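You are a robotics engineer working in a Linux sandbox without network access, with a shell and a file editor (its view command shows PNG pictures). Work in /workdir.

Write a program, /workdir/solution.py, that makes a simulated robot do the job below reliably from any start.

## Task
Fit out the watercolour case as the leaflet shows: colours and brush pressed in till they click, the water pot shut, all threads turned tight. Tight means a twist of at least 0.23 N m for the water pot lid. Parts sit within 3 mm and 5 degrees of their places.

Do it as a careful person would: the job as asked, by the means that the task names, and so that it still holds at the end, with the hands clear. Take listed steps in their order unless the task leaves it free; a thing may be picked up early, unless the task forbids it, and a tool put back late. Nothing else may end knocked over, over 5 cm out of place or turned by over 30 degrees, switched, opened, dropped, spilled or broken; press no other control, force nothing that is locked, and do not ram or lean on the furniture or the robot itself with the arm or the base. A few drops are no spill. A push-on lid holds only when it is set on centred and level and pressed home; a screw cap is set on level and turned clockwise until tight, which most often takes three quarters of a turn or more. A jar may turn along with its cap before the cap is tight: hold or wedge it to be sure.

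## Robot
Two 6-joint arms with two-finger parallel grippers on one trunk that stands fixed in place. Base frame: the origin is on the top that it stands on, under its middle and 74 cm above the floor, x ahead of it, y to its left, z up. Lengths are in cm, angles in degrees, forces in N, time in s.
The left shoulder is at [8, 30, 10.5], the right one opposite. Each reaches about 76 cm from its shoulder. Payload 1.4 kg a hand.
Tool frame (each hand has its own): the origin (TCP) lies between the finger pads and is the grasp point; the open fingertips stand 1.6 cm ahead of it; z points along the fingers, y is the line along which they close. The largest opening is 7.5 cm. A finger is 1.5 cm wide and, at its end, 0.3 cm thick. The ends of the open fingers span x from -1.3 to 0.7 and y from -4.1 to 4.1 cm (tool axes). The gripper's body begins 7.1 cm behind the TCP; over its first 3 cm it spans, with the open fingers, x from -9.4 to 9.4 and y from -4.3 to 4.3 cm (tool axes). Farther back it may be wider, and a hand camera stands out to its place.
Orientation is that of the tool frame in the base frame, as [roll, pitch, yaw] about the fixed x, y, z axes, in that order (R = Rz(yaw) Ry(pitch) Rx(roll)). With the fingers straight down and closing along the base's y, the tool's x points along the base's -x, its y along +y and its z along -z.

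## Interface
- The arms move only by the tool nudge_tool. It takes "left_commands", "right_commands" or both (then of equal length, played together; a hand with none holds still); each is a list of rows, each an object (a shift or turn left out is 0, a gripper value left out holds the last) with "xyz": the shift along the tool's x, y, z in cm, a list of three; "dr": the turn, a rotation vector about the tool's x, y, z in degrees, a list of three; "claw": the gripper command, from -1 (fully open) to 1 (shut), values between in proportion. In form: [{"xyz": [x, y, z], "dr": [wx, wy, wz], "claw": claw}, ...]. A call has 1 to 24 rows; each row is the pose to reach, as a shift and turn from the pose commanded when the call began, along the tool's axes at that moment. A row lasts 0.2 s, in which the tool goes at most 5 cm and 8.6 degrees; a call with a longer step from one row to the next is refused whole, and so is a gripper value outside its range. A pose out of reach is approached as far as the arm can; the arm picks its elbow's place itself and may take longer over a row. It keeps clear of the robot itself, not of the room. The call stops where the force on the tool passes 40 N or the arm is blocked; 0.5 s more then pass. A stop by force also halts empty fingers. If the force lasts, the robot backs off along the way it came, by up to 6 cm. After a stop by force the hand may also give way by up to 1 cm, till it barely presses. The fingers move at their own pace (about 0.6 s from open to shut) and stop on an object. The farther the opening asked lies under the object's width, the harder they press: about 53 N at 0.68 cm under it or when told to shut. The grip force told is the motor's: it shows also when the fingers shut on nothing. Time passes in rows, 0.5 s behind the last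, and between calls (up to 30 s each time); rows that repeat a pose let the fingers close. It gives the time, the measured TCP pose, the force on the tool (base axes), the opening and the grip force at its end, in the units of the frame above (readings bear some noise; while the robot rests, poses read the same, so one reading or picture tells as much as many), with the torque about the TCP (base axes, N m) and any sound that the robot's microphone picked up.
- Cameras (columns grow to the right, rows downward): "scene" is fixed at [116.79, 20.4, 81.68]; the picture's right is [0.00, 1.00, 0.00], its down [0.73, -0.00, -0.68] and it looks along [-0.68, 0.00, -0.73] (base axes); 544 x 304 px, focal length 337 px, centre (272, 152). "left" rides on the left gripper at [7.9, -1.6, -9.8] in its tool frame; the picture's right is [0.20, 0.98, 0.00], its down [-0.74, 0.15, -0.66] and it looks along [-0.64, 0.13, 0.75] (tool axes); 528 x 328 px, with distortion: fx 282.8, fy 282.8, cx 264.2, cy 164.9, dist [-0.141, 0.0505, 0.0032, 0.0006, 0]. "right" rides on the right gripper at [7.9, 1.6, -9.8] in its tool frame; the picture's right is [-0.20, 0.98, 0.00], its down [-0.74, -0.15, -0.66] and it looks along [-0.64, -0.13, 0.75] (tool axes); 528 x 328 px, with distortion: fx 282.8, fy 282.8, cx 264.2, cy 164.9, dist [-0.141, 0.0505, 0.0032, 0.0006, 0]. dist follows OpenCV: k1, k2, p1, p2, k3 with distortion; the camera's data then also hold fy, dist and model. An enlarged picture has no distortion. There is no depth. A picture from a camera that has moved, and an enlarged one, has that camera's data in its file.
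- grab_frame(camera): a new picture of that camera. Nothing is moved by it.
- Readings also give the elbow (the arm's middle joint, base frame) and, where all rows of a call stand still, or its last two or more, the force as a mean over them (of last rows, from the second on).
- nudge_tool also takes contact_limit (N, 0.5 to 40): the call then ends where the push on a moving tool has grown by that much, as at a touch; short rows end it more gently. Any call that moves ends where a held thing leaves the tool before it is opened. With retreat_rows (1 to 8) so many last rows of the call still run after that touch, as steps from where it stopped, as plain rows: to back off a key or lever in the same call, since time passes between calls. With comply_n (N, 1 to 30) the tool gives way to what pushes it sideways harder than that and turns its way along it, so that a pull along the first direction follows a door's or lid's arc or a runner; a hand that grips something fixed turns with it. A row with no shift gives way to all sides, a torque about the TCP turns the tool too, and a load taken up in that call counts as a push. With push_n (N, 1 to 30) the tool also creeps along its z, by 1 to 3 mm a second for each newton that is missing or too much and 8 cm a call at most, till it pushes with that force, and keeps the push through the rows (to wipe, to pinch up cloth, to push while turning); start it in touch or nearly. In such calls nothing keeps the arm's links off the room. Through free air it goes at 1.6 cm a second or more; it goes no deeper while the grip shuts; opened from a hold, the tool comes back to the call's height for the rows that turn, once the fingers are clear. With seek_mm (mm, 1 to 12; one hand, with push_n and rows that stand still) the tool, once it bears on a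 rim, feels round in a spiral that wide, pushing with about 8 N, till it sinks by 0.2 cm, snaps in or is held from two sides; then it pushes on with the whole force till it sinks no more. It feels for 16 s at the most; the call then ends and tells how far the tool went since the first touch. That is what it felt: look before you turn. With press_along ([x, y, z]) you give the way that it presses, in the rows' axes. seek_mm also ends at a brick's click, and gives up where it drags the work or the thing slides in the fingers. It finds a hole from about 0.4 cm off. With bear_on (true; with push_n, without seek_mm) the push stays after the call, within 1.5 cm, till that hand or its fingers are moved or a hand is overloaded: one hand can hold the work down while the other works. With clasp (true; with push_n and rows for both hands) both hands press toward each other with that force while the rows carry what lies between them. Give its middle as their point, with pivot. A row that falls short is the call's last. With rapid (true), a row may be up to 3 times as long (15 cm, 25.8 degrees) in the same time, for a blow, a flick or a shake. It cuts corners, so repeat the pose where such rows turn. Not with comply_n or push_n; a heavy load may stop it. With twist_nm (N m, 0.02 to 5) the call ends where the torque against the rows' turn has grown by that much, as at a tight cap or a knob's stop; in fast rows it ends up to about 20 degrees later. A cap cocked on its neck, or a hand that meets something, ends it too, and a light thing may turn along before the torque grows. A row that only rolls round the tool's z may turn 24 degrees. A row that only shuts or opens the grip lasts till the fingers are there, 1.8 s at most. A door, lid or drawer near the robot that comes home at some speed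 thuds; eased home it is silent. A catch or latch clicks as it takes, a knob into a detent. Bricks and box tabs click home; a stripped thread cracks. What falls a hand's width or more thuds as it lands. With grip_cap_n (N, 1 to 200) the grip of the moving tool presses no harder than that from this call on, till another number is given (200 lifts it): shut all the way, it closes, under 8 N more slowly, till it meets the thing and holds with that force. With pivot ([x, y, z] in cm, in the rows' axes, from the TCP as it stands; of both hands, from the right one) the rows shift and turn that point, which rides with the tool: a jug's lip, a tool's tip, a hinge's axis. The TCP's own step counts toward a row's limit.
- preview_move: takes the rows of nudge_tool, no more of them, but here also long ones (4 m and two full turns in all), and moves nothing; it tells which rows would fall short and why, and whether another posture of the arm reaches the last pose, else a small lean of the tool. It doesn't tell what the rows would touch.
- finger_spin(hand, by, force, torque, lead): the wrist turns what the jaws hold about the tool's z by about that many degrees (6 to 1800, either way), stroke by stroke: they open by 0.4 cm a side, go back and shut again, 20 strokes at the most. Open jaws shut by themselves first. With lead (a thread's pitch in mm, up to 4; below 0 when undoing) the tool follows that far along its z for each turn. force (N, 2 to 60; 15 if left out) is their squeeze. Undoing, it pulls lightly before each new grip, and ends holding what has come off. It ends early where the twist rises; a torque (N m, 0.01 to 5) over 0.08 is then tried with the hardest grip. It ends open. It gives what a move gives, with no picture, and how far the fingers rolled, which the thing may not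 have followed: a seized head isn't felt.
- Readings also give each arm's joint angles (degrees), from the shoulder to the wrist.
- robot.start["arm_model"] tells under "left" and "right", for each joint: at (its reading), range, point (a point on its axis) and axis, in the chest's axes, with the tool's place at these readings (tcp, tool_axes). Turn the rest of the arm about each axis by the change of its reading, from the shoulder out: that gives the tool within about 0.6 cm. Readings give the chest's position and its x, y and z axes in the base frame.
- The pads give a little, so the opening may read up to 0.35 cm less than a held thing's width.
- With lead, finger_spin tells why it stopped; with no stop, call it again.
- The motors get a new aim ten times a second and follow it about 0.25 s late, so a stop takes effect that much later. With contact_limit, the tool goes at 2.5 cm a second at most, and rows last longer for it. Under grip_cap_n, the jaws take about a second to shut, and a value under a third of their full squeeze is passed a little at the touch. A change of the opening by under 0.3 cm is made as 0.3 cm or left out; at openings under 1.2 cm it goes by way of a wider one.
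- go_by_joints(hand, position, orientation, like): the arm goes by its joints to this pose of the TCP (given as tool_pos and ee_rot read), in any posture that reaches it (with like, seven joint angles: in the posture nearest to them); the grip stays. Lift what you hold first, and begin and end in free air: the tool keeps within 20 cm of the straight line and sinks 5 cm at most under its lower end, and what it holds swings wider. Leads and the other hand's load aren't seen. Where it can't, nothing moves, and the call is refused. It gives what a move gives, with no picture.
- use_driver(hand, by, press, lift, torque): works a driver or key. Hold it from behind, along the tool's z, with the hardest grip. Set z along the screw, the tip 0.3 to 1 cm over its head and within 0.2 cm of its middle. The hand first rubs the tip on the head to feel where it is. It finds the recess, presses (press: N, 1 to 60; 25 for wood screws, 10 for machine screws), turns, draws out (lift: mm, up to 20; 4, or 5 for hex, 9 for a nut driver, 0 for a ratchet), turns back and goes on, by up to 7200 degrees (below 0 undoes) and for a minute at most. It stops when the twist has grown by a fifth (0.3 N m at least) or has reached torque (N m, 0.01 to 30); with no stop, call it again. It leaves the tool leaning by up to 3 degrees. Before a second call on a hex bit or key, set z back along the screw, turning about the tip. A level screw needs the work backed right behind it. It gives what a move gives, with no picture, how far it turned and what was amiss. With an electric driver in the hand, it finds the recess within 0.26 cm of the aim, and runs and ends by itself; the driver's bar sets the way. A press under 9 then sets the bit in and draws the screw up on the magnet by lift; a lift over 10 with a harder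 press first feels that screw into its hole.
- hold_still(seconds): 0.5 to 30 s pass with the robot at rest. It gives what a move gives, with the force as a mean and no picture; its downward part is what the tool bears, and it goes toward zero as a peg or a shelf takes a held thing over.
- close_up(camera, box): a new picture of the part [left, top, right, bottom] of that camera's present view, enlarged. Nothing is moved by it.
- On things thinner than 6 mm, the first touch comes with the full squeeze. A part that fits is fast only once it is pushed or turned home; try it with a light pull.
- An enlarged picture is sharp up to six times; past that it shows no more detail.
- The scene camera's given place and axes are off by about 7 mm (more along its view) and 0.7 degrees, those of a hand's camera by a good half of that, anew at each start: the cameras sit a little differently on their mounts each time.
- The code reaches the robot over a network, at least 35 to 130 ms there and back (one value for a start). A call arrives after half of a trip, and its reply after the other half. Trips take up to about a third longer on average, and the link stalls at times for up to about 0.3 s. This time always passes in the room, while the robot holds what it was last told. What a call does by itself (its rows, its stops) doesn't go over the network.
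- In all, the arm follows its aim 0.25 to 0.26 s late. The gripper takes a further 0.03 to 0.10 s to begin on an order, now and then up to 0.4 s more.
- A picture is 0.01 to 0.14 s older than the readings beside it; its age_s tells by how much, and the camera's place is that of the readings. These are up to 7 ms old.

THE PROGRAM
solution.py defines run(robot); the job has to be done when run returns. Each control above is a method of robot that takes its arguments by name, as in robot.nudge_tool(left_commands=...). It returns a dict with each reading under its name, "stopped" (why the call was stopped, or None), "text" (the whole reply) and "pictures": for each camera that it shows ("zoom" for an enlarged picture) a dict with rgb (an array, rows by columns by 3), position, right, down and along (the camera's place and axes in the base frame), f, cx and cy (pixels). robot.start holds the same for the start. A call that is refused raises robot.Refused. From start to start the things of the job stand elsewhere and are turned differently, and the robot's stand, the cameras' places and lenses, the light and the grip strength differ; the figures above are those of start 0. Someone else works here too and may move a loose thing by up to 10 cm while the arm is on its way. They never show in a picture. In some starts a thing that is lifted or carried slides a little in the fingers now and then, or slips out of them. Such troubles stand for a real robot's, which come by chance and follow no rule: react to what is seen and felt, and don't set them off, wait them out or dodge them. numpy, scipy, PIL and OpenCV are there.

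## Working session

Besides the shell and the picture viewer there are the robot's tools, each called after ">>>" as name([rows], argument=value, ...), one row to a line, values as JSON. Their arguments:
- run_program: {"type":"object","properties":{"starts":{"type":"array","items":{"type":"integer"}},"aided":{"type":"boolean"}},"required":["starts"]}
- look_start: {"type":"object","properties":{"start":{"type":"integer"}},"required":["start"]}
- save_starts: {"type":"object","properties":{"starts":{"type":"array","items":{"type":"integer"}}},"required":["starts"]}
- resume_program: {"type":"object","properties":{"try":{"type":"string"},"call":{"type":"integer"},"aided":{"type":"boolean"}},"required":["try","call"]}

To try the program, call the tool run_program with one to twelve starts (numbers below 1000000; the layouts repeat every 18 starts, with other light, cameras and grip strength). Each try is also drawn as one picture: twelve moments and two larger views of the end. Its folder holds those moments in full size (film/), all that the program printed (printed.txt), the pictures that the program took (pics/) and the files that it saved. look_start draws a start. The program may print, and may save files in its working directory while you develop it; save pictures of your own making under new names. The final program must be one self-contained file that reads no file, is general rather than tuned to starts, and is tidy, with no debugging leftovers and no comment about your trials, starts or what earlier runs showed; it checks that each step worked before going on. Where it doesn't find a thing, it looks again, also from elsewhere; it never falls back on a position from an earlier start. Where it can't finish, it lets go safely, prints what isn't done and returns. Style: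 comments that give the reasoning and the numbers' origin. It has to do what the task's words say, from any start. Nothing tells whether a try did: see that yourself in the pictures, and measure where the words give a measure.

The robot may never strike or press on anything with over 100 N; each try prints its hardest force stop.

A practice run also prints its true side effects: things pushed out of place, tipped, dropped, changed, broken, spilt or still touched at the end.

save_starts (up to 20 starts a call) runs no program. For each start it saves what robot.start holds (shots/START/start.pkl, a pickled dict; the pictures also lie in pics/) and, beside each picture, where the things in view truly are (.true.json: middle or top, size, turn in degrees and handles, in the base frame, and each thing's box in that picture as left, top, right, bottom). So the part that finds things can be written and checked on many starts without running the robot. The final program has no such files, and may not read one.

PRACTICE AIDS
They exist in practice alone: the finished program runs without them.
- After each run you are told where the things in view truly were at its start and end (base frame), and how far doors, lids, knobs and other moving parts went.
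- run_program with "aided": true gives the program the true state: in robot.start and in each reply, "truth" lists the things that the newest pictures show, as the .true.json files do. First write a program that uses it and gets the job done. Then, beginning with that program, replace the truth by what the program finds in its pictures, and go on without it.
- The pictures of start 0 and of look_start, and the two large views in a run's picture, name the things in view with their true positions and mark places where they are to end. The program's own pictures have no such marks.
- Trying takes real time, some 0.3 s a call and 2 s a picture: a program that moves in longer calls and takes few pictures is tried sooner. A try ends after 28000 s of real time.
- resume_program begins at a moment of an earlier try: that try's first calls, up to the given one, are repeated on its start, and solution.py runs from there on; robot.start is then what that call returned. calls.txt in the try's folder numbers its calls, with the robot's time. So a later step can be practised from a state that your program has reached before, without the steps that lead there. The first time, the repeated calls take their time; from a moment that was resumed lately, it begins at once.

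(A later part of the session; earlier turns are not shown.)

>>> run_program(starts=[522,523,524,525,526,527,528,529,530,531,532,533])

```text
start 522: the program ran to its end; ended at 898 s after 668 calls; force stops 0; side effects: none; picture: runs/080_start522/film.png
truly, at the start (base frame, cm): watercolour case middle [46.6, 30.1, 1.5], turned 45.0 degrees; water pot middle [57.9, 46.5, 2.2], turned 51.0 degrees; watercolour block middle [51.6, 10.6, 0.8], turned 32.0 degrees; watercolour block middle [34.1, 2.2, 0.8], turned 56.0 degrees; watercolour block middle [24.4, 10.3, 0.8], turned 75.0 degrees; watercolour block middle [68.8, 44.0, 0.8], turned 57.0 degrees; watercolour block middle [18.4, 20.9, 0.8], turned 61.0 degrees; watercolour block middle [81.0, 39.8, 0.8], turned 73.0 degrees; watercolour block middle [35.4, 13.5, 0.8], turned 72.0 degrees; watercolour block middle [27.0, 16.9, 0.8], turned 21.0 degrees; watercolour block middle [64.9, 30.8, 0.8], turned 37.0 degrees; watercolour block middle [29.0, -5.3, 0.8], turned 57.0 degrees; water pot lid middle [59.9, 59.4, 0.7], turned -116.0 degrees; travel brush middle [45.1, 46.8, 1.8], turned 47.0 degrees; brush rest middle [44.6, 46.3, 0.9], turned 47.0 degrees; watercolour leaflet middle [29.2, 56.3, 13.3], turned 39.0 degrees
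truly, at the end (base frame, cm): watercolour case middle [46.6, 30.1, 1.5], turned 45.0 degrees; water pot middle [51.9, 39.0, 3.8], turned 118.0 degrees; watercolour block middle [35.7, 25.5, 1.9], turned 45.0 degrees; watercolour block middle [38.5, 28.3, 1.9], turned -135.0 degrees; watercolour block middle [41.3, 31.0, 1.9], turned -135.0 degrees; watercolour block middle [44.0, 33.8, 1.9], turned 45.0 degrees; watercolour block middle [46.8, 36.5, 1.9], turned -135.0 degrees; watercolour block middle [39.4, 21.8, 1.9], turned -136.0 degrees; watercolour block middle [42.2, 24.6, 1.9], turned -135.0 degrees; watercolour block middle [44.9, 27.3, 1.9], turned 45.0 degrees; watercolour block middle [47.7, 30.1, 1.9], turned 45.0 degrees; watercolour block middle [50.5, 32.8, 1.9], turned 45.0 degrees; water pot lid middle [51.9, 39.0, 5.9], turned -62.0 degrees; travel brush middle [50.4, 26.0, 2.7], turned 45.0 degrees; watercolour leaflet middle [29.2, 56.3, 13.3], turned 39.0 degrees; brush rest middle [44.6, 46.3, 0.9], turned 47.0 degrees
click_in: the teal doesn't go into its place
All parts are in place.

start 523: the program ran to its end; ended at 712 s after 543 calls; force stops 0; side effects: none; picture: runs/080_start523/film.png
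truly, at the start (base frame, cm): watercolour case middle [43.5, -33.6, 1.5], turned -60.0 degrees; water pot middle [67.0, -37.1, 2.2], turned -19.0 degrees; watercolour block middle [26.6, -23.1, 0.8], turned -65.0 degrees; watercolour block middle [27.3, -4.5, 0.8], turned -16.0 degrees; watercolour block middle [26.6, -11.5, 0.8], turned -40.0 degrees; watercolour block middle [50.1, -62.4, 0.8], turned -26.0 degrees; watercolour block middle [45.3, -11.9, 0.8], turned -53.0 degrees; watercolour block middle [58.9, -52.1, 0.8], turned -37.0 degrees; watercolour block middle [21.4, -31.7, 0.8], turned -26.0 degrees; watercolour block middle [31.1, -15.1, 0.8], turned -52.0 degrees; watercolour block middle [39.8, -50.9, 0.8], turned -73.0 degrees; watercolour block middle [14.9, -27.8, 0.8], turned -68.0 degrees; water pot lid middle [65.6, -55.1, 0.7], turned 152.0 degrees; travel brush middle [52.8, -22.3, 1.8], turned -46.0 degrees; etching press drive gear middle [44.0, 36.9, 7.0], turned to 0.0 degrees (shut 0.0, open 360.0); etching press roller middle [59.1, 52.0, 16.3], turned to 0.0 degrees (shut 0.0, open 360.0)
truly, at the end (base frame, cm): watercolour case middle [43.5, -33.7, 1.5], turned -59.0 degrees; water pot middle [50.9, -41.1, 3.8], turned -66.0 degrees; watercolour block middle [41.7, -22.1, 1.9], turned -59.0 degrees; watercolour block middle [43.7, -25.4, 1.9], turned -59.0 degrees; watercolour block middle [45.7, -28.8, 1.9], turned 121.0 degrees; watercolour block middle [47.7, -32.1, 1.9], turned -59.0 degrees; watercolour block middle [49.7, -35.5, 1.9], turned -59.0 degrees; watercolour block middle [37.2, -24.7, 1.9], turned -58.0 degrees; watercolour block middle [39.2, -28.1, 1.9], turned -60.0 degrees; watercolour block middle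 [41.2, -31.4, 1.9], turned -59.0 degrees; watercolour block middle [43.2, -34.8, 1.9], turned -59.0 degrees; watercolour block middle [45.2, -38.1, 1.9], turned 121.0 degrees; water pot lid middle [50.9, -41.1, 5.9], turned -134.0 degrees; travel brush middle [38.6, -36.4, 2.7], turned -59.0 degrees; etching press drive gear middle [44.0, 36.9, 7.0], turned to 0.0 degrees (shut 0.0, open 360.0)
truly, parts that move: etching press drive gear turns from 0 (shut) to 360 (open) degrees: 0 at the start, 0 to 0 on the way, 0 at the end; etching press roller turns from 0 (shut) to 360 (open) degrees: 0 at the start, 0 to 0 on the way, 0 at the end
All parts are in place.

start 524: the program ran to its end; ended at 917 s after 683 calls; force stops 0; side effects: none; picture: runs/080_start524/film.png
truly, at the start (base frame, cm): watercolour case middle [46.8, 27.6, 1.5], turned 29.0 degrees; water pot middle [67.9, 35.3, 2.2], turned 46.0 degrees; watercolour block middle [35.3, 10.6, 0.8], turned 15.0 degrees; watercolour block middle [12.9, 11.9, 0.8], turned 89.0 degrees; watercolour block middle [24.3, 11.7, 0.8], turned 57.0 degrees; watercolour block middle [73.1, 40.8, 0.8], turned 48.0 degrees; watercolour block middle [72.3, 56.2, 0.8], turned 70.0 degrees; watercolour block middle [47.8, 6.5, 0.8], turned 33.0 degrees; watercolour block middle [28.3, 16.2, 0.8], turned 72.0 degrees; watercolour block middle [59.9, 42.0, 0.8], turned 66.0 degrees; watercolour block middle [16.2, 6.7, 0.8], turned 15.0 degrees; water pot lid middle [68.3, 50.9, 0.7], turned -130.0 degrees; travel brush middle [39.2, 40.3, 1.8], turned 49.0 degrees; brush rest middle [38.8, 39.8, 0.9], turned 49.0 degrees; watercolour leaflet middle [31.5, 54.6, 13.3], turned 48.0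 degrees
truly, at the end (base frame, cm): watercolour case middle [46.7, 27.5, 1.5], turned 29.0 degrees; water pot middle [54.2, 34.8, 3.8], turned -114.0 degrees; watercolour block middle [35.0, 26.1, 1.9], turned 29.0 degrees; watercolour block middle [38.4, 28.0, 1.9], turned -151.0 degrees; watercolour block middle [41.8, 29.9, 1.9], turned -150.0 degrees; watercolour block middle [45.2, 31.8, 1.9], turned 29.0 degrees; watercolour block middle [48.6, 33.7, 1.9], turned 29.0 degrees; watercolour block middle [37.6, 21.5, 1.9], turned -151.0 degrees; watercolour block middle [41.0, 23.4, 1.9], turned 29.0 degrees; watercolour block middle [44.4, 25.3, 1.9], turned -150.0 degrees; watercolour block middle [47.8, 27.2, 1.9], turned 28.0 degrees; watercolour block middle [51.2, 29.1, 1.9], turned -151.0 degrees; water pot lid middle [54.2, 34.8, 5.9], turned -108.0 degrees; travel brush middle [49.3, 22.6, 2.7], turned 29.0 degrees; watercolour leaflet middle [29.3, 57.4, 13.3], turned 40.0 degrees; brush rest middle [38.8, 39.8, 0.9], turned 49.0 degrees
All parts are in place.

start 525: the program ran to its end; ended at 776 s after 599 calls; force stops 0; side effects: none; picture: runs/080_start525/film.png
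truly, at the start (base frame, cm): watercolour case middle [43.7, -32.4, 1.5], turned -38.0 degrees; water pot middle [61.6, -29.9, 2.2], turned -56.0 degrees; watercolour block middle [25.0, -39.3, 0.8], turned -52.0 degrees; watercolour block middle [14.2, -17.4, 0.8], turned -64.0 degrees; watercolour block middle [26.5, -5.3, 0.8], turned -68.0 degrees; watercolour block middle [60.6, -47.8, 0.8], turned -29.0 degrees; watercolour block middle [36.5, -8.6, 0.8], turned -70.0 degrees; watercolour block middle [73.4, -51.2, 0.8], turned -77.0 degrees; watercolour block middle [23.8, -16.4, 0.8], turned -47.0 degrees; watercolour block middle [31.5, -17.1, 0.8], turned -44.0 degrees; watercolour block middle [42.7, -50.0, 0.8], turned -93.0 degrees; watercolour block middle [21.5, -23.2, 0.8], turned -63.0 degrees; water pot lid middle [65.2, -57.7, 0.7], turned 155.0 degrees; travel brush middle [52.7, -18.3, 1.8], turned -19.0 degrees; etching press drive gear middle [44.0, 36.9, 7.0], turned to 0.0 degrees (shut 0.0, open 360.0); watercolour leaflet middle [62.2, -4.5, 13.3], turned -45.0 degrees
truly, at the end (base frame, cm): watercolour case middle [43.7, -32.4, 1.5], turned -38.0 degrees; water pot middle [53.3, -36.5, 3.8], turned -105.0 degrees; watercolour block middle [37.8, -22.3, 1.9], turned -38.0 degrees; watercolour block middle [40.9, -24.7, 1.9], turned -38.0 degrees; watercolour block middle [44.0, -27.1, 1.9], turned 142.0 degrees; watercolour block middle [47.1, -29.4, 1.9], turned -38.0 degrees; watercolour block middle [50.1, -31.8, 1.9], turned 142.0 degrees; watercolour block middle [34.6, -26.4, 1.9], turned -38.0 degrees; watercolour block middle [37.7, -28.8, 1.9], turned -38.0 degrees; watercolour block middle [40.8, -31.2, 1.9], turned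 -38.0 degrees; watercolour block middle [43.9, -33.6, 1.9], turned -39.0 degrees; watercolour block middle [47.0, -35.9, 1.9], turned -38.0 degrees; water pot lid middle [53.3, -36.5, 5.9], turned 76.0 degrees; travel brush middle [40.2, -36.7, 2.7], turned -38.0 degrees; etching press drive gear middle [44.0, 36.9, 7.0], turned to 0.0 degrees (shut 0.0, open 360.0)
truly, parts that move: etching press drive gear turns from 0 (shut) to 360 (open) degrees: 0 at the start, 0 to 0 on the way, 0 at the end; etching press roller turns from 0 (shut) to 360 (open) degrees: 0 at the start, 0 to 0 on the way, 0 at the end
click_in: the brush doesn't go into its place
All parts are in place.

start 526: the program ran to its end; ended at 728 s after 527 calls; force stops 0; side effects: none; picture: runs/080_start526/film.png
truly, at the start (base frame, cm): watercolour case middle [41.1, -40.9, 1.5], turned -48.0 degrees; water pot middle [62.4, -45.9, 2.2], turned -58.0 degrees; watercolour block middle [25.2, -27.8, 0.8], turned -57.0 degrees; watercolour block middle [19.5, -13.4, 0.8], turned -46.0 degrees; watercolour block middle [22.0, -17.1, 0.8], turned -20.0 degrees; watercolour block middle [46.0, -62.8, 0.8], turned -50.0 degrees; watercolour block middle [35.2, -18.6, 0.8], turned -35.0 degrees; watercolour block middle [63.8, -66.5, 0.8], turned -70.0 degrees; watercolour block middle [14.9, -35.7, 0.8], turned -18.0 degrees; watercolour block middle [31.0, -25.0, 0.8], turned -40.0 degrees; watercolour block middle [42.2, -60.3, 0.8], turned -46.0 degrees; watercolour block middle [15.8, -24.7, 0.8], turned -99.0 degrees; water pot lid middle [65.6, -55.9, 0.7], turned 170.0 degrees; travel brush middle [44.6, -27.9, 1.8], turned -40.0 degrees; etching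 press drive gear middle [44.0, 29.8, 7.0], turned to 0.0 degrees (shut 0.0, open 360.0); etching press roller middle [59.1, 45.0, 16.3], turned to 0.0 degrees (shut 0.0, open 360.0)
truly, at the end (base frame, cm): watercolour case middle [41.0, -40.9, 1.5], turned -48.0 degrees; water pot middle [49.7, -46.6, 3.8], turned 24.0 degrees; watercolour block middle [37.0, -29.8, 1.9], turned -49.0 degrees; watercolour block middle [39.6, -32.7, 1.9], turned -48.0 degrees; watercolour block middle [42.2, -35.6, 1.9], turned -48.0 degrees; watercolour block middle [44.8, -38.5, 1.9], turned -48.0 degrees; watercolour block middle [47.4, -41.4, 1.9], turned -48.0 degrees; watercolour block middle [33.1, -33.3, 1.9], turned -48.0 degrees; watercolour block middle [35.7, -36.2, 1.9], turned 132.0 degrees; watercolour block middle [38.3, -39.1, 1.9], turned -48.0 degrees; watercolour block middle [40.9, -42.0, 1.9], turned -48.0 degrees; watercolour block middle [43.6, -44.9, 1.9], turned 132.0 degrees; water pot lid middle [49.7, -46.6, 5.9], turned -76.0 degrees; travel brush middle [36.7, -44.5, 2.7], turned -48.0 degrees; etching press drive gear middle [44.0, 29.8, 7.0], turned to 0.0 degrees (shut 0.0, open 360.0); brush rest middle [44.1, -27.5, 0.9], turned -40.0 degrees
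truly, parts that move: etching press drive gear turns from 0 (shut) to 360 (open) degrees: 0 at the start, 0 to 0 on the way, 0 at the end; etching press roller turns from 0 (shut) to 360 (open) degrees: 0 at the start, 0 to 0 on the way, 0 at the end
All parts are in place.

start 527: the program ran to its end; ended at 1227 s after 807 calls; force stops 0; side effects: none; picture: runs/080_start527/film.png
truly, at the start (base frame, cm): watercolour case middle [48.5, 29.7, 1.5], turned 40.0 degrees; water pot middle [58.8, 47.7, 2.2], turned 28.0 degrees; watercolour block middle [51.0, 12.9, 0.8], turned 36.0 degrees; watercolour block middle [18.1, 7.3, 0.8], turned 45.0 degrees; watercolour block middle [20.7, 11.7, 0.8], turned 61.0 degrees; watercolour block middle [71.9, 38.3, 0.8], turned 57.0 degrees; watercolour block middle [25.3, 15.3, 0.8], turned 31.0 degrees; watercolour block middle [74.6, 44.7, 0.8], turned 67.0 degrees; watercolour block middle [46.8, 7.1, 0.8], turned 46.0 degrees; watercolour block middle [37.6, 11.0, 0.8], turned 32.0 degrees; watercolour block middle [62.9, 21.7, 0.8], turned 51.0 degrees; watercolour block middle [40.8, 3.4, 0.8], turned 66.0 degrees; water pot lid middle [65.6, 40.7, 0.7], turned -142.0 degrees; travel brush middle [40.4, 38.6, 1.8], turned 37.0 degrees; brush rest middle [39.8, 38.2, 0.9], turned 37.0 degrees; watercolour leaflet middle [30.6, 54.8, 13.3], turned 35.0 degrees
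truly, at the end (base frame, cm): watercolour case middle [48.4, 29.7, 1.5], turned 40.0 degrees; water pot middle [54.5, 38.1, 3.8], turned -45.0 degrees; watercolour block middle [37.2, 26.1, 1.9], turned 40.0 degrees; watercolour block middle [40.2, 28.6, 1.9], turned -140.0 degrees; watercolour block middle [43.2, 31.1, 1.9], turned -140.0 degrees; watercolour block middle [46.2, 33.6, 1.9], turned 40.0 degrees; watercolour block middle [49.2, 36.1, 1.9], turned 40.0 degrees; watercolour block middle [40.5, 22.1, 1.9], turned 38.0 degrees; watercolour block middle [43.5, 24.6, 1.9], turned 41.0 degrees; watercolour block middle [46.5, 27.1, 1.9], turned 39.0 degrees; watercolour block middle [49.5, 29.6, 1.9], turned 39.0 degrees; watercolour block middle [52.5, 32.1, 1.9], turned 40.0 degrees; water pot lid middle [54.5, 38.1, 5.9], turned -95.0 degrees; travel brush middle [51.9, 25.3, 2.7], turned 40.0 degrees; watercolour leaflet middle [30.6, 54.8, 13.3], turned 35.0 degrees; brush rest middle [39.8, 38.2, 0.9], turned 37.0 degrees
All parts are in place.

start 528: the program ran to its end; ended at 629 s after 468 calls; force stops 0; side effects: none; picture: runs/080_start528/film.png
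truly, at the start (base frame, cm): watercolour case middle [21.7, -20.0, 1.5], turned -98.0 degrees; water pot middle [29.8, -39.8, 2.2], turned -81.0 degrees; watercolour block middle [15.0, 3.2, 0.8], turned -118.0 degrees; watercolour block middle [24.5, 17.4, 0.8], turned -44.0 degrees; watercolour block middle [15.7, -2.2, 0.8], turned -82.0 degrees; watercolour block middle [18.9, -45.2, 0.8], turned -56.0 degrees; watercolour block middle [35.4, 2.3, 0.8], turned -117.0 degrees; watercolour block middle [9.3, -51.7, 0.8], turned -84.0 degrees; watercolour block middle [17.1, 10.1, 0.8], turned -63.0 degrees; watercolour block middle [22.7, 1.4, 0.8], turned -105.0 degrees; watercolour block middle [20.1, -38.9, 0.8], turned -125.0 degrees; watercolour block middle [9.1, 2.3, 0.8], turned -69.0 degrees; water pot lid middle [32.4, -47.0, 0.7], turned 118.0 degrees; travel brush middle [34.0, -25.8, 1.8], turned -90.0 degrees; watercolour leaflet middle [51.5, -22.2, 13.3], turned -87.0 degrees; brush rest middle [34.0, -25.2, 0.9], turned -90.0 degrees
truly, at the end (base frame, cm): watercolour case middle [21.7, -20.1, 1.5], turned -98.0 degrees; water pot middle [22.8, -30.5, 3.8], turned -168.0 degrees; watercolour block middle [27.5, -9.9, 1.9], turned -98.0 degrees; watercolour block middle [27.0, -13.7, 1.9], turned 82.0 degrees; watercolour block middle [26.5, -17.6, 1.9], turned -98.0 degrees; watercolour block middle [25.9, -21.5, 1.9], turned 82.0 degrees; watercolour block middle [25.4, -25.3, 1.9], turned 82.0 degrees; watercolour block middle [22.4, -9.2, 1.9], turned 82.0 degrees; watercolour block middle [21.8, -13.0, 1.9], turned -98.0 degrees; watercolour block middle [21.3, -16.9, 1.9], turned 82.0 degrees; watercolour block middle [20.8,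 -20.7, 1.9], turned -99.0 degrees; watercolour block middle [20.2, -24.6, 1.9], turned -98.0 degrees; water pot lid middle [22.8, -30.5, 5.9], turned 33.0 degrees; travel brush middle [16.1, -19.1, 2.7], turned -99.0 degrees; brush rest middle [34.0, -25.2, 0.9], turned -90.0 degrees; watercolour leaflet middle [51.5, -22.2, 13.3], turned -87.0 degrees
All parts are in place.

start 529: the program ran to its end; ended at 709 s after 533 calls; force stops 0; side effects: none; picture: runs/080_start529/film.png
truly, at the start (base frame, cm): watercolour case middle [22.2, -19.7, 1.5], turned -98.0 degrees; water pot middle [35.4, -39.1, 2.2], turned -98.0 degrees; watercolour block middle [7.5, -4.0, 0.8], turned -130.0 degrees; watercolour block middle [34.0, 17.5, 0.8], turned -55.0 degrees; watercolour block middle [34.2, 10.8, 0.8], turned -60.0 degrees; watercolour block middle [28.7, -38.0, 0.8], turned -57.0 degrees; watercolour block middle [31.1, 1.4, 0.8], turned -54.0 degrees; watercolour block middle [18.0, 0.0, 0.8], turned -74.0 degrees; watercolour block middle [23.6, 4.6, 0.8], turned -110.0 degrees; watercolour block middle [18.9, -42.2, 0.8], turned -122.0 degrees; watercolour block middle [24.2, 17.3, 0.8], turned -114.0 degrees; water pot lid middle [35.4, -49.2, 0.7], turned 81.0 degrees; travel brush middle [38.3, -19.5, 1.8], turned -107.0 degrees; brush rest middle [38.5, -18.9, 0.9], turned -107.0 degrees; watercolour leaflet middle [55.3, -7.6, 13.3], turned -89.0 degrees; etching press drive gear middle [72.2, 30.0, 7.0], turned to 0.0 degrees (shut 0.0, open 360.0)
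truly, at the end (base frame, cm): watercolour case middle [21.8, -19.7, 1.5], turned -99.0 degrees; water pot middle [22.7, -30.1, 3.8], turned -108.0 degrees; watercolour block middle [27.9, -9.6, 1.9], turned 81.0 degrees; watercolour block middle [27.3, -13.5, 1.9], turned -99.0 degrees; watercolour block middle [26.6, -17.3, 1.9], turned 81.0 degrees; watercolour block middle [26.0, -21.2, 1.9], turned -99.0 degrees; watercolour block middle [25.4, -25.0, 1.9], turned -99.0 degrees; watercolour block middle [22.8, -8.8, 1.9], turned 81.0 degrees; watercolour block middle [22.1, -12.6, 1.9], turned -100.0 degrees; watercolour block middle [21.5, -16.5, 1.9], turned 81.0 degrees; watercolour block middle [20.9, -20.3, 1.9], turned -99.0 degrees; watercolour block middle [20.3, -24.2, 1.9], turned 81.0 degrees; water pot lid middle [22.7, -30.1, 5.9], turned 37.0 degrees; travel brush middle [16.3, -18.6, 2.7], turned -100.0 degrees; brush rest middle [38.5, -18.9, 0.9], turned -107.0 degrees
truly, parts that move: etching press drive gear turns from 0 (shut) to 360 (open) degrees: 0 at the start, 0 to 0 on the way, 0 at the end
click_in: the purple doesn't go into its place
All parts are in place.

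start 530: the program ran to its end; ended at 875 s after 631 calls; force stops 0; side effects: none; picture: runs/080_start530/film.png
truly, at the start (base frame, cm): watercolour case middle [47.9, 31.9, 1.5], turned 35.0 degrees; water pot middle [56.3, 54.5, 2.2], turned 58.0 degrees; watercolour block middle [36.8, 14.4, 0.8], turned 3.0 degrees; watercolour block middle [14.9, 17.3, 0.8], turned 23.0 degrees; watercolour block middle [26.0, 36.4, 0.8], turned 18.0 degrees; watercolour block middle [66.2, 52.6, 0.8], turned 82.0 degrees; watercolour block middle [21.1, 20.9, 0.8], turned 47.0 degrees; watercolour block middle [73.3, 39.1, 0.8], turned 61.0 degrees; watercolour block middle [42.5, 8.4, 0.8], turned 58.0 degrees; watercolour block middle [28.1, 24.6, 0.8], turned 13.0 degrees; watercolour block middle [65.6, 45.9, 0.8], turned 12.0 degrees; watercolour block middle [29.1, 12.4, 0.8], turned 6.0 degrees; water pot lid middle [57.3, 63.8, 0.7], turned -150.0 degrees; travel brush middle [36.0, 50.4, 1.8], turned 60.0 degrees; brush rest middle [35.7, 49.8, 0.9], turned 60.0 degrees; watercolour leaflet middle [28.5, 65.7, 13.3], turned 44.0 degrees
truly, at the end (base frame, cm): watercolour case middle [47.9, 32.0, 1.5], turned 35.0 degrees; water pot middle [54.7, 40.0, 3.8], turned 144.0 degrees; watercolour block middle [36.5, 29.3, 1.9], turned 35.0 degrees; watercolour block middle [39.7, 31.5, 1.9], turned 35.0 degrees; watercolour block middle [42.9, 33.8, 1.9], turned 35.0 degrees; watercolour block middle [46.1, 36.0, 1.9], turned 35.0 degrees; watercolour block middle [49.3, 38.3, 1.9], turned -145.0 degrees; watercolour block middle [39.5, 25.0, 1.9], turned -145.0 degrees; watercolour block middle [42.7, 27.3, 1.9], turned 35.0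 degrees; watercolour block middle [45.9, 29.5, 1.9], turned 35.0 degrees; watercolour block middle [49.1, 31.8, 1.9], turned 34.0 degrees; watercolour block middle [52.2, 34.0, 1.9], turned 35.0 degrees; water pot lid middle [54.7, 40.0, 5.9], turned 85.0 degrees; travel brush middle [51.0, 27.3, 2.7], turned 35.0 degrees; brush rest middle [35.7, 49.8, 0.9], turned 60.0 degrees; watercolour leaflet middle [28.5, 65.7, 13.3], turned 44.0 degrees
truly, parts that move: etching press drive gear turns from 0 (shut) to 360 (open) degrees: 0 at the start, 0 to 0 on the way, 0 at the end
All parts are in place.

start 531: the program ran to its end; ended at 901 s after 658 calls; force stops 0; side effects: none; picture: runs/080_start531/film.png
truly, at the start (base frame, cm): watercolour case middle [48.9, 27.3, 1.5], turned 48.0 degrees; water pot middle [54.6, 51.4, 2.2], turned 39.0 degrees; watercolour block middle [43.9, 6.7, 0.8], turned 20.0 degrees; watercolour block middle [15.2, 11.2, 0.8], turned 96.0 degrees; watercolour block middle [33.7, 12.3, 0.8], turned 56.0 degrees; watercolour block middle [68.1, 47.1, 0.8], turned 25.0 degrees; watercolour block middle [20.3, 18.7, 0.8], turned 38.0 degrees; watercolour block middle [78.1, 44.1, 0.8], turned 79.0 degrees; watercolour block middle [21.9, 9.7, 0.8], turned 19.0 degrees; watercolour block middle [29.6, 19.6, 0.8], turned 38.0 degrees; watercolour block middle [58.7, 42.4, 0.8], turned 37.0 degrees; watercolour block middle [32.2, 0.6, 0.8], turned 26.0 degrees; water pot lid middle [61.0, 55.1, 0.7], turned -118.0 degrees; travel brush middle [43.9, 42.8, 1.8], turned 42.0 degrees; watercolour leaflet middle [29.7, 52.8, 13.3], turned 55.0 degrees; etching press bed middle [-25.5, 59.4, 11.4],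 slid to 0.0 (shut 0.0, open 38.0)
truly, at the end (base frame, cm): watercolour case middle [48.9, 27.2, 1.5], turned 49.0 degrees; water pot middle [53.5, 36.6, 3.8], turned -159.0 degrees; watercolour block middle [38.4, 21.9, 1.9], turned 49.0 degrees; watercolour block middle [40.9, 24.9, 1.9], turned -131.0 degrees; watercolour block middle [43.5, 27.8, 1.9], turned 49.0 degrees; watercolour block middle [46.1, 30.7, 1.9], turned 49.0 degrees; watercolour block middle [48.7, 33.7, 1.9], turned 49.0 degrees; watercolour block middle [42.3, 18.5, 1.9], turned -131.0 degrees; watercolour block middle [44.9, 21.4, 1.9], turned 49.0 degrees; watercolour block middle [47.4, 24.4, 1.9], turned 49.0 degrees; watercolour block middle [50.0, 27.3, 1.9], turned 49.0 degrees; watercolour block middle [52.6, 30.2, 1.9], turned 49.0 degrees; water pot lid middle [53.5, 36.6, 5.9], turned -102.0 degrees; travel brush middle [53.0, 23.4, 2.7], turned 49.0 degrees; watercolour leaflet middle [27.1, 55.0, 13.3], turned 47.0 degrees; brush rest middle [43.4, 42.4, 0.9], turned 42.0 degrees
truly, parts that move: etching press bed slides from 0 (shut) to 380 (open) mm: 0 at the start, 0 to 0 on the way, 0 at the end; etching press drive gear turns from 0 (shut) to 360 (open) degrees: 0 at the start, 0 to 0 on the way, 0 at the end
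All parts are in place.

start 532: the program ran to its end; ended at 676 s after 494 calls; force stops 0; side effects: none; picture: runs/080_start532/film.png
truly, at the start (base frame, cm): watercolour case middle [21.6, -17.0, 1.5], turned -98.0 degrees; water pot middle [29.6, -38.1, 2.2], turned -82.0 degrees; watercolour block middle [13.3, 1.9, 0.8], turned -84.0 degrees; watercolour block middle [33.0, 16.5, 0.8], turned -46.0 degrees; watercolour block middle [37.1, -4.1, 0.8], turned -85.0 degrees; watercolour block middle [11.9, -46.4, 0.8], turned -63.0 degrees; watercolour block middle [34.5, 8.0, 0.8], turned -118.0 degrees; watercolour block middle [19.6, -56.1, 0.8], turned -66.0 degrees; watercolour block middle [9.0, 6.6, 0.8], turned -57.0 degrees; watercolour block middle [19.8, 5.8, 0.8], turned -61.0 degrees; watercolour block middle [22.7, -41.1, 0.8], turned -115.0 degrees; watercolour block middle [17.5, 11.5, 0.8], turned -127.0 degrees; water pot lid middle [32.4, -49.4, 0.7], turned 117.0 degrees; travel brush middle [35.2, -18.2, 1.8], turned -95.0 degrees; brush rest middle [35.2, -17.6, 0.9], turned -95.0 degrees; watercolour leaflet middle [54.0, -12.3, 13.3], turned -95.0 degrees
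truly, at the end (base frame, cm): watercolour case middle [21.6, -17.0, 1.5], turned -97.0 degrees; water pot middle [22.9, -27.4, 3.8], turned 160.0 degrees; watercolour block middle [27.4, -6.8, 1.9], turned -98.0 degrees; watercolour block middle [26.9, -10.6, 1.9], turned -98.0 degrees; watercolour block middle [26.4, -14.5, 1.9], turned -98.0 degrees; watercolour block middle [25.9, -18.4, 1.9], turned 83.0 degrees; watercolour block middle [25.4, -22.2, 1.9], turned -98.0 degrees; watercolour block middle [22.3, -6.1, 1.9], turned 82.0 degrees; watercolour block middle [21.8, -10.0, 1.9], turned -98.0 degrees; watercolour block middle [21.2, -13.8, 1.9], turned -97.0 degrees; watercolour block middle [20.7, -17.7, 1.9], turned 83.0 degrees; watercolour block middle [20.2, -21.6, 1.9], turned -98.0 degrees; water pot lid middle [22.9, -27.4, 5.9], turned 15.0 degrees; travel brush middle [16.1, -16.1, 2.7], turned -98.0 degrees; brush rest middle [35.2, -17.6, 0.9], turned -96.0 degrees; watercolour leaflet middle [54.0, -12.3, 13.3], turned -95.0 degrees
truly, parts that move: etching press drive gear turns from 0 (shut) to 360 (open) degrees: 0 at the start, 0 to 0 on the way, 0 at the end
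seat_pot: the shut pot doesn't go into its place
All parts are in place.

start 533: the program ran to its end; ended at 769 s after 560 calls; force stops 0; side effects: none; picture: runs/080_start533/film.png
truly, at the start (base frame, cm): watercolour case middle [43.0, -34.1, 1.5], turned -41.0 degrees; water pot middle [62.8, -44.4, 2.2], turned -38.0 degrees; watercolour block middle [26.0, -26.5, 0.8], turned -85.0 degrees; watercolour block middle [23.2, -5.6, 0.8], turned -24.0 degrees; watercolour block middle [40.6, -14.2, 0.8], turned -12.0 degrees; watercolour block middle [57.0, -53.2, 0.8], turned -23.0 degrees; watercolour block middle [24.3, -19.5, 0.8], turned -69.0 degrees; watercolour block middle [63.7, -62.2, 0.8], turned -7.0 degrees; watercolour block middle [21.2, -15.0, 0.8], turned -62.0 degrees; watercolour block middle [31.5, -17.3, 0.8], turned -86.0 degrees; watercolour block middle [56.0, -46.0, 0.8], turned -46.0 degrees; watercolour block middle [13.8, -10.7, 0.8], turned -24.0 degrees; water pot lid middle [71.3, -42.5, 0.7], turned 140.0 degrees; travel brush middle [56.8, -30.6, 1.8], turned -55.0 degrees; etching press drive gear middle [44.0, 36.9, 7.0], turned to 0.0 degrees (shut 0.0, open 360.0); etching press roller middle [59.1, 52.0, 16.3], turned to 0.0 degrees (shut 0.0, open 360.0)
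truly, at the end (base frame, cm): watercolour case middle [42.9, -34.2, 1.5], turned -41.0 degrees; water pot middle [52.2, -38.8, 3.8], turned -20.0 degrees; watercolour block middle [37.5, -23.7, 1.9], turned -41.0 degrees; watercolour block middle [40.5, -26.3, 1.9], turned 139.0 degrees; watercolour block middle [43.4, -28.8, 1.9], turned -40.0 degrees; watercolour block middle [46.4, -31.3, 1.9], turned -40.0 degrees; watercolour block middle [49.3, -33.9, 1.9], turned -41.0 degrees; watercolour block middle [34.1, -27.7, 1.9], turned -41.0 degrees; watercolour block middle [37.1, -30.2, 1.9], turned -41.0 degrees; watercolour block middle [40.0, -32.8, 1.9], turned 139.0 degrees; watercolour block middle [43.0, -35.3, 1.9], turned -41.0 degrees; watercolour block middle [46.0, -37.8, 1.9], turned -40.0 degrees; water pot lid middle [52.2, -38.8, 5.9], turned -128.0 degrees; travel brush middle [39.2, -38.3, 2.7], turned -41.0 degrees; etching press drive gear middle [44.0, 36.9, 7.0], turned to 0.0 degrees (shut 0.0, open 360.0); brush rest middle [56.4, -30.1, 0.9], turned -55.0 degrees
truly, parts that move: etching press drive gear turns from 0 (shut) to 360 (open) degrees: 0 at the start, 0 to 0 on the way, 0 at the end; etching press roller turns from 0 (shut) to 360 (open) degrees: 0 at the start, 0 to 0 on the way, 0 at the end
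click_in: the pink doesn't go into its place
All parts are in place.
```

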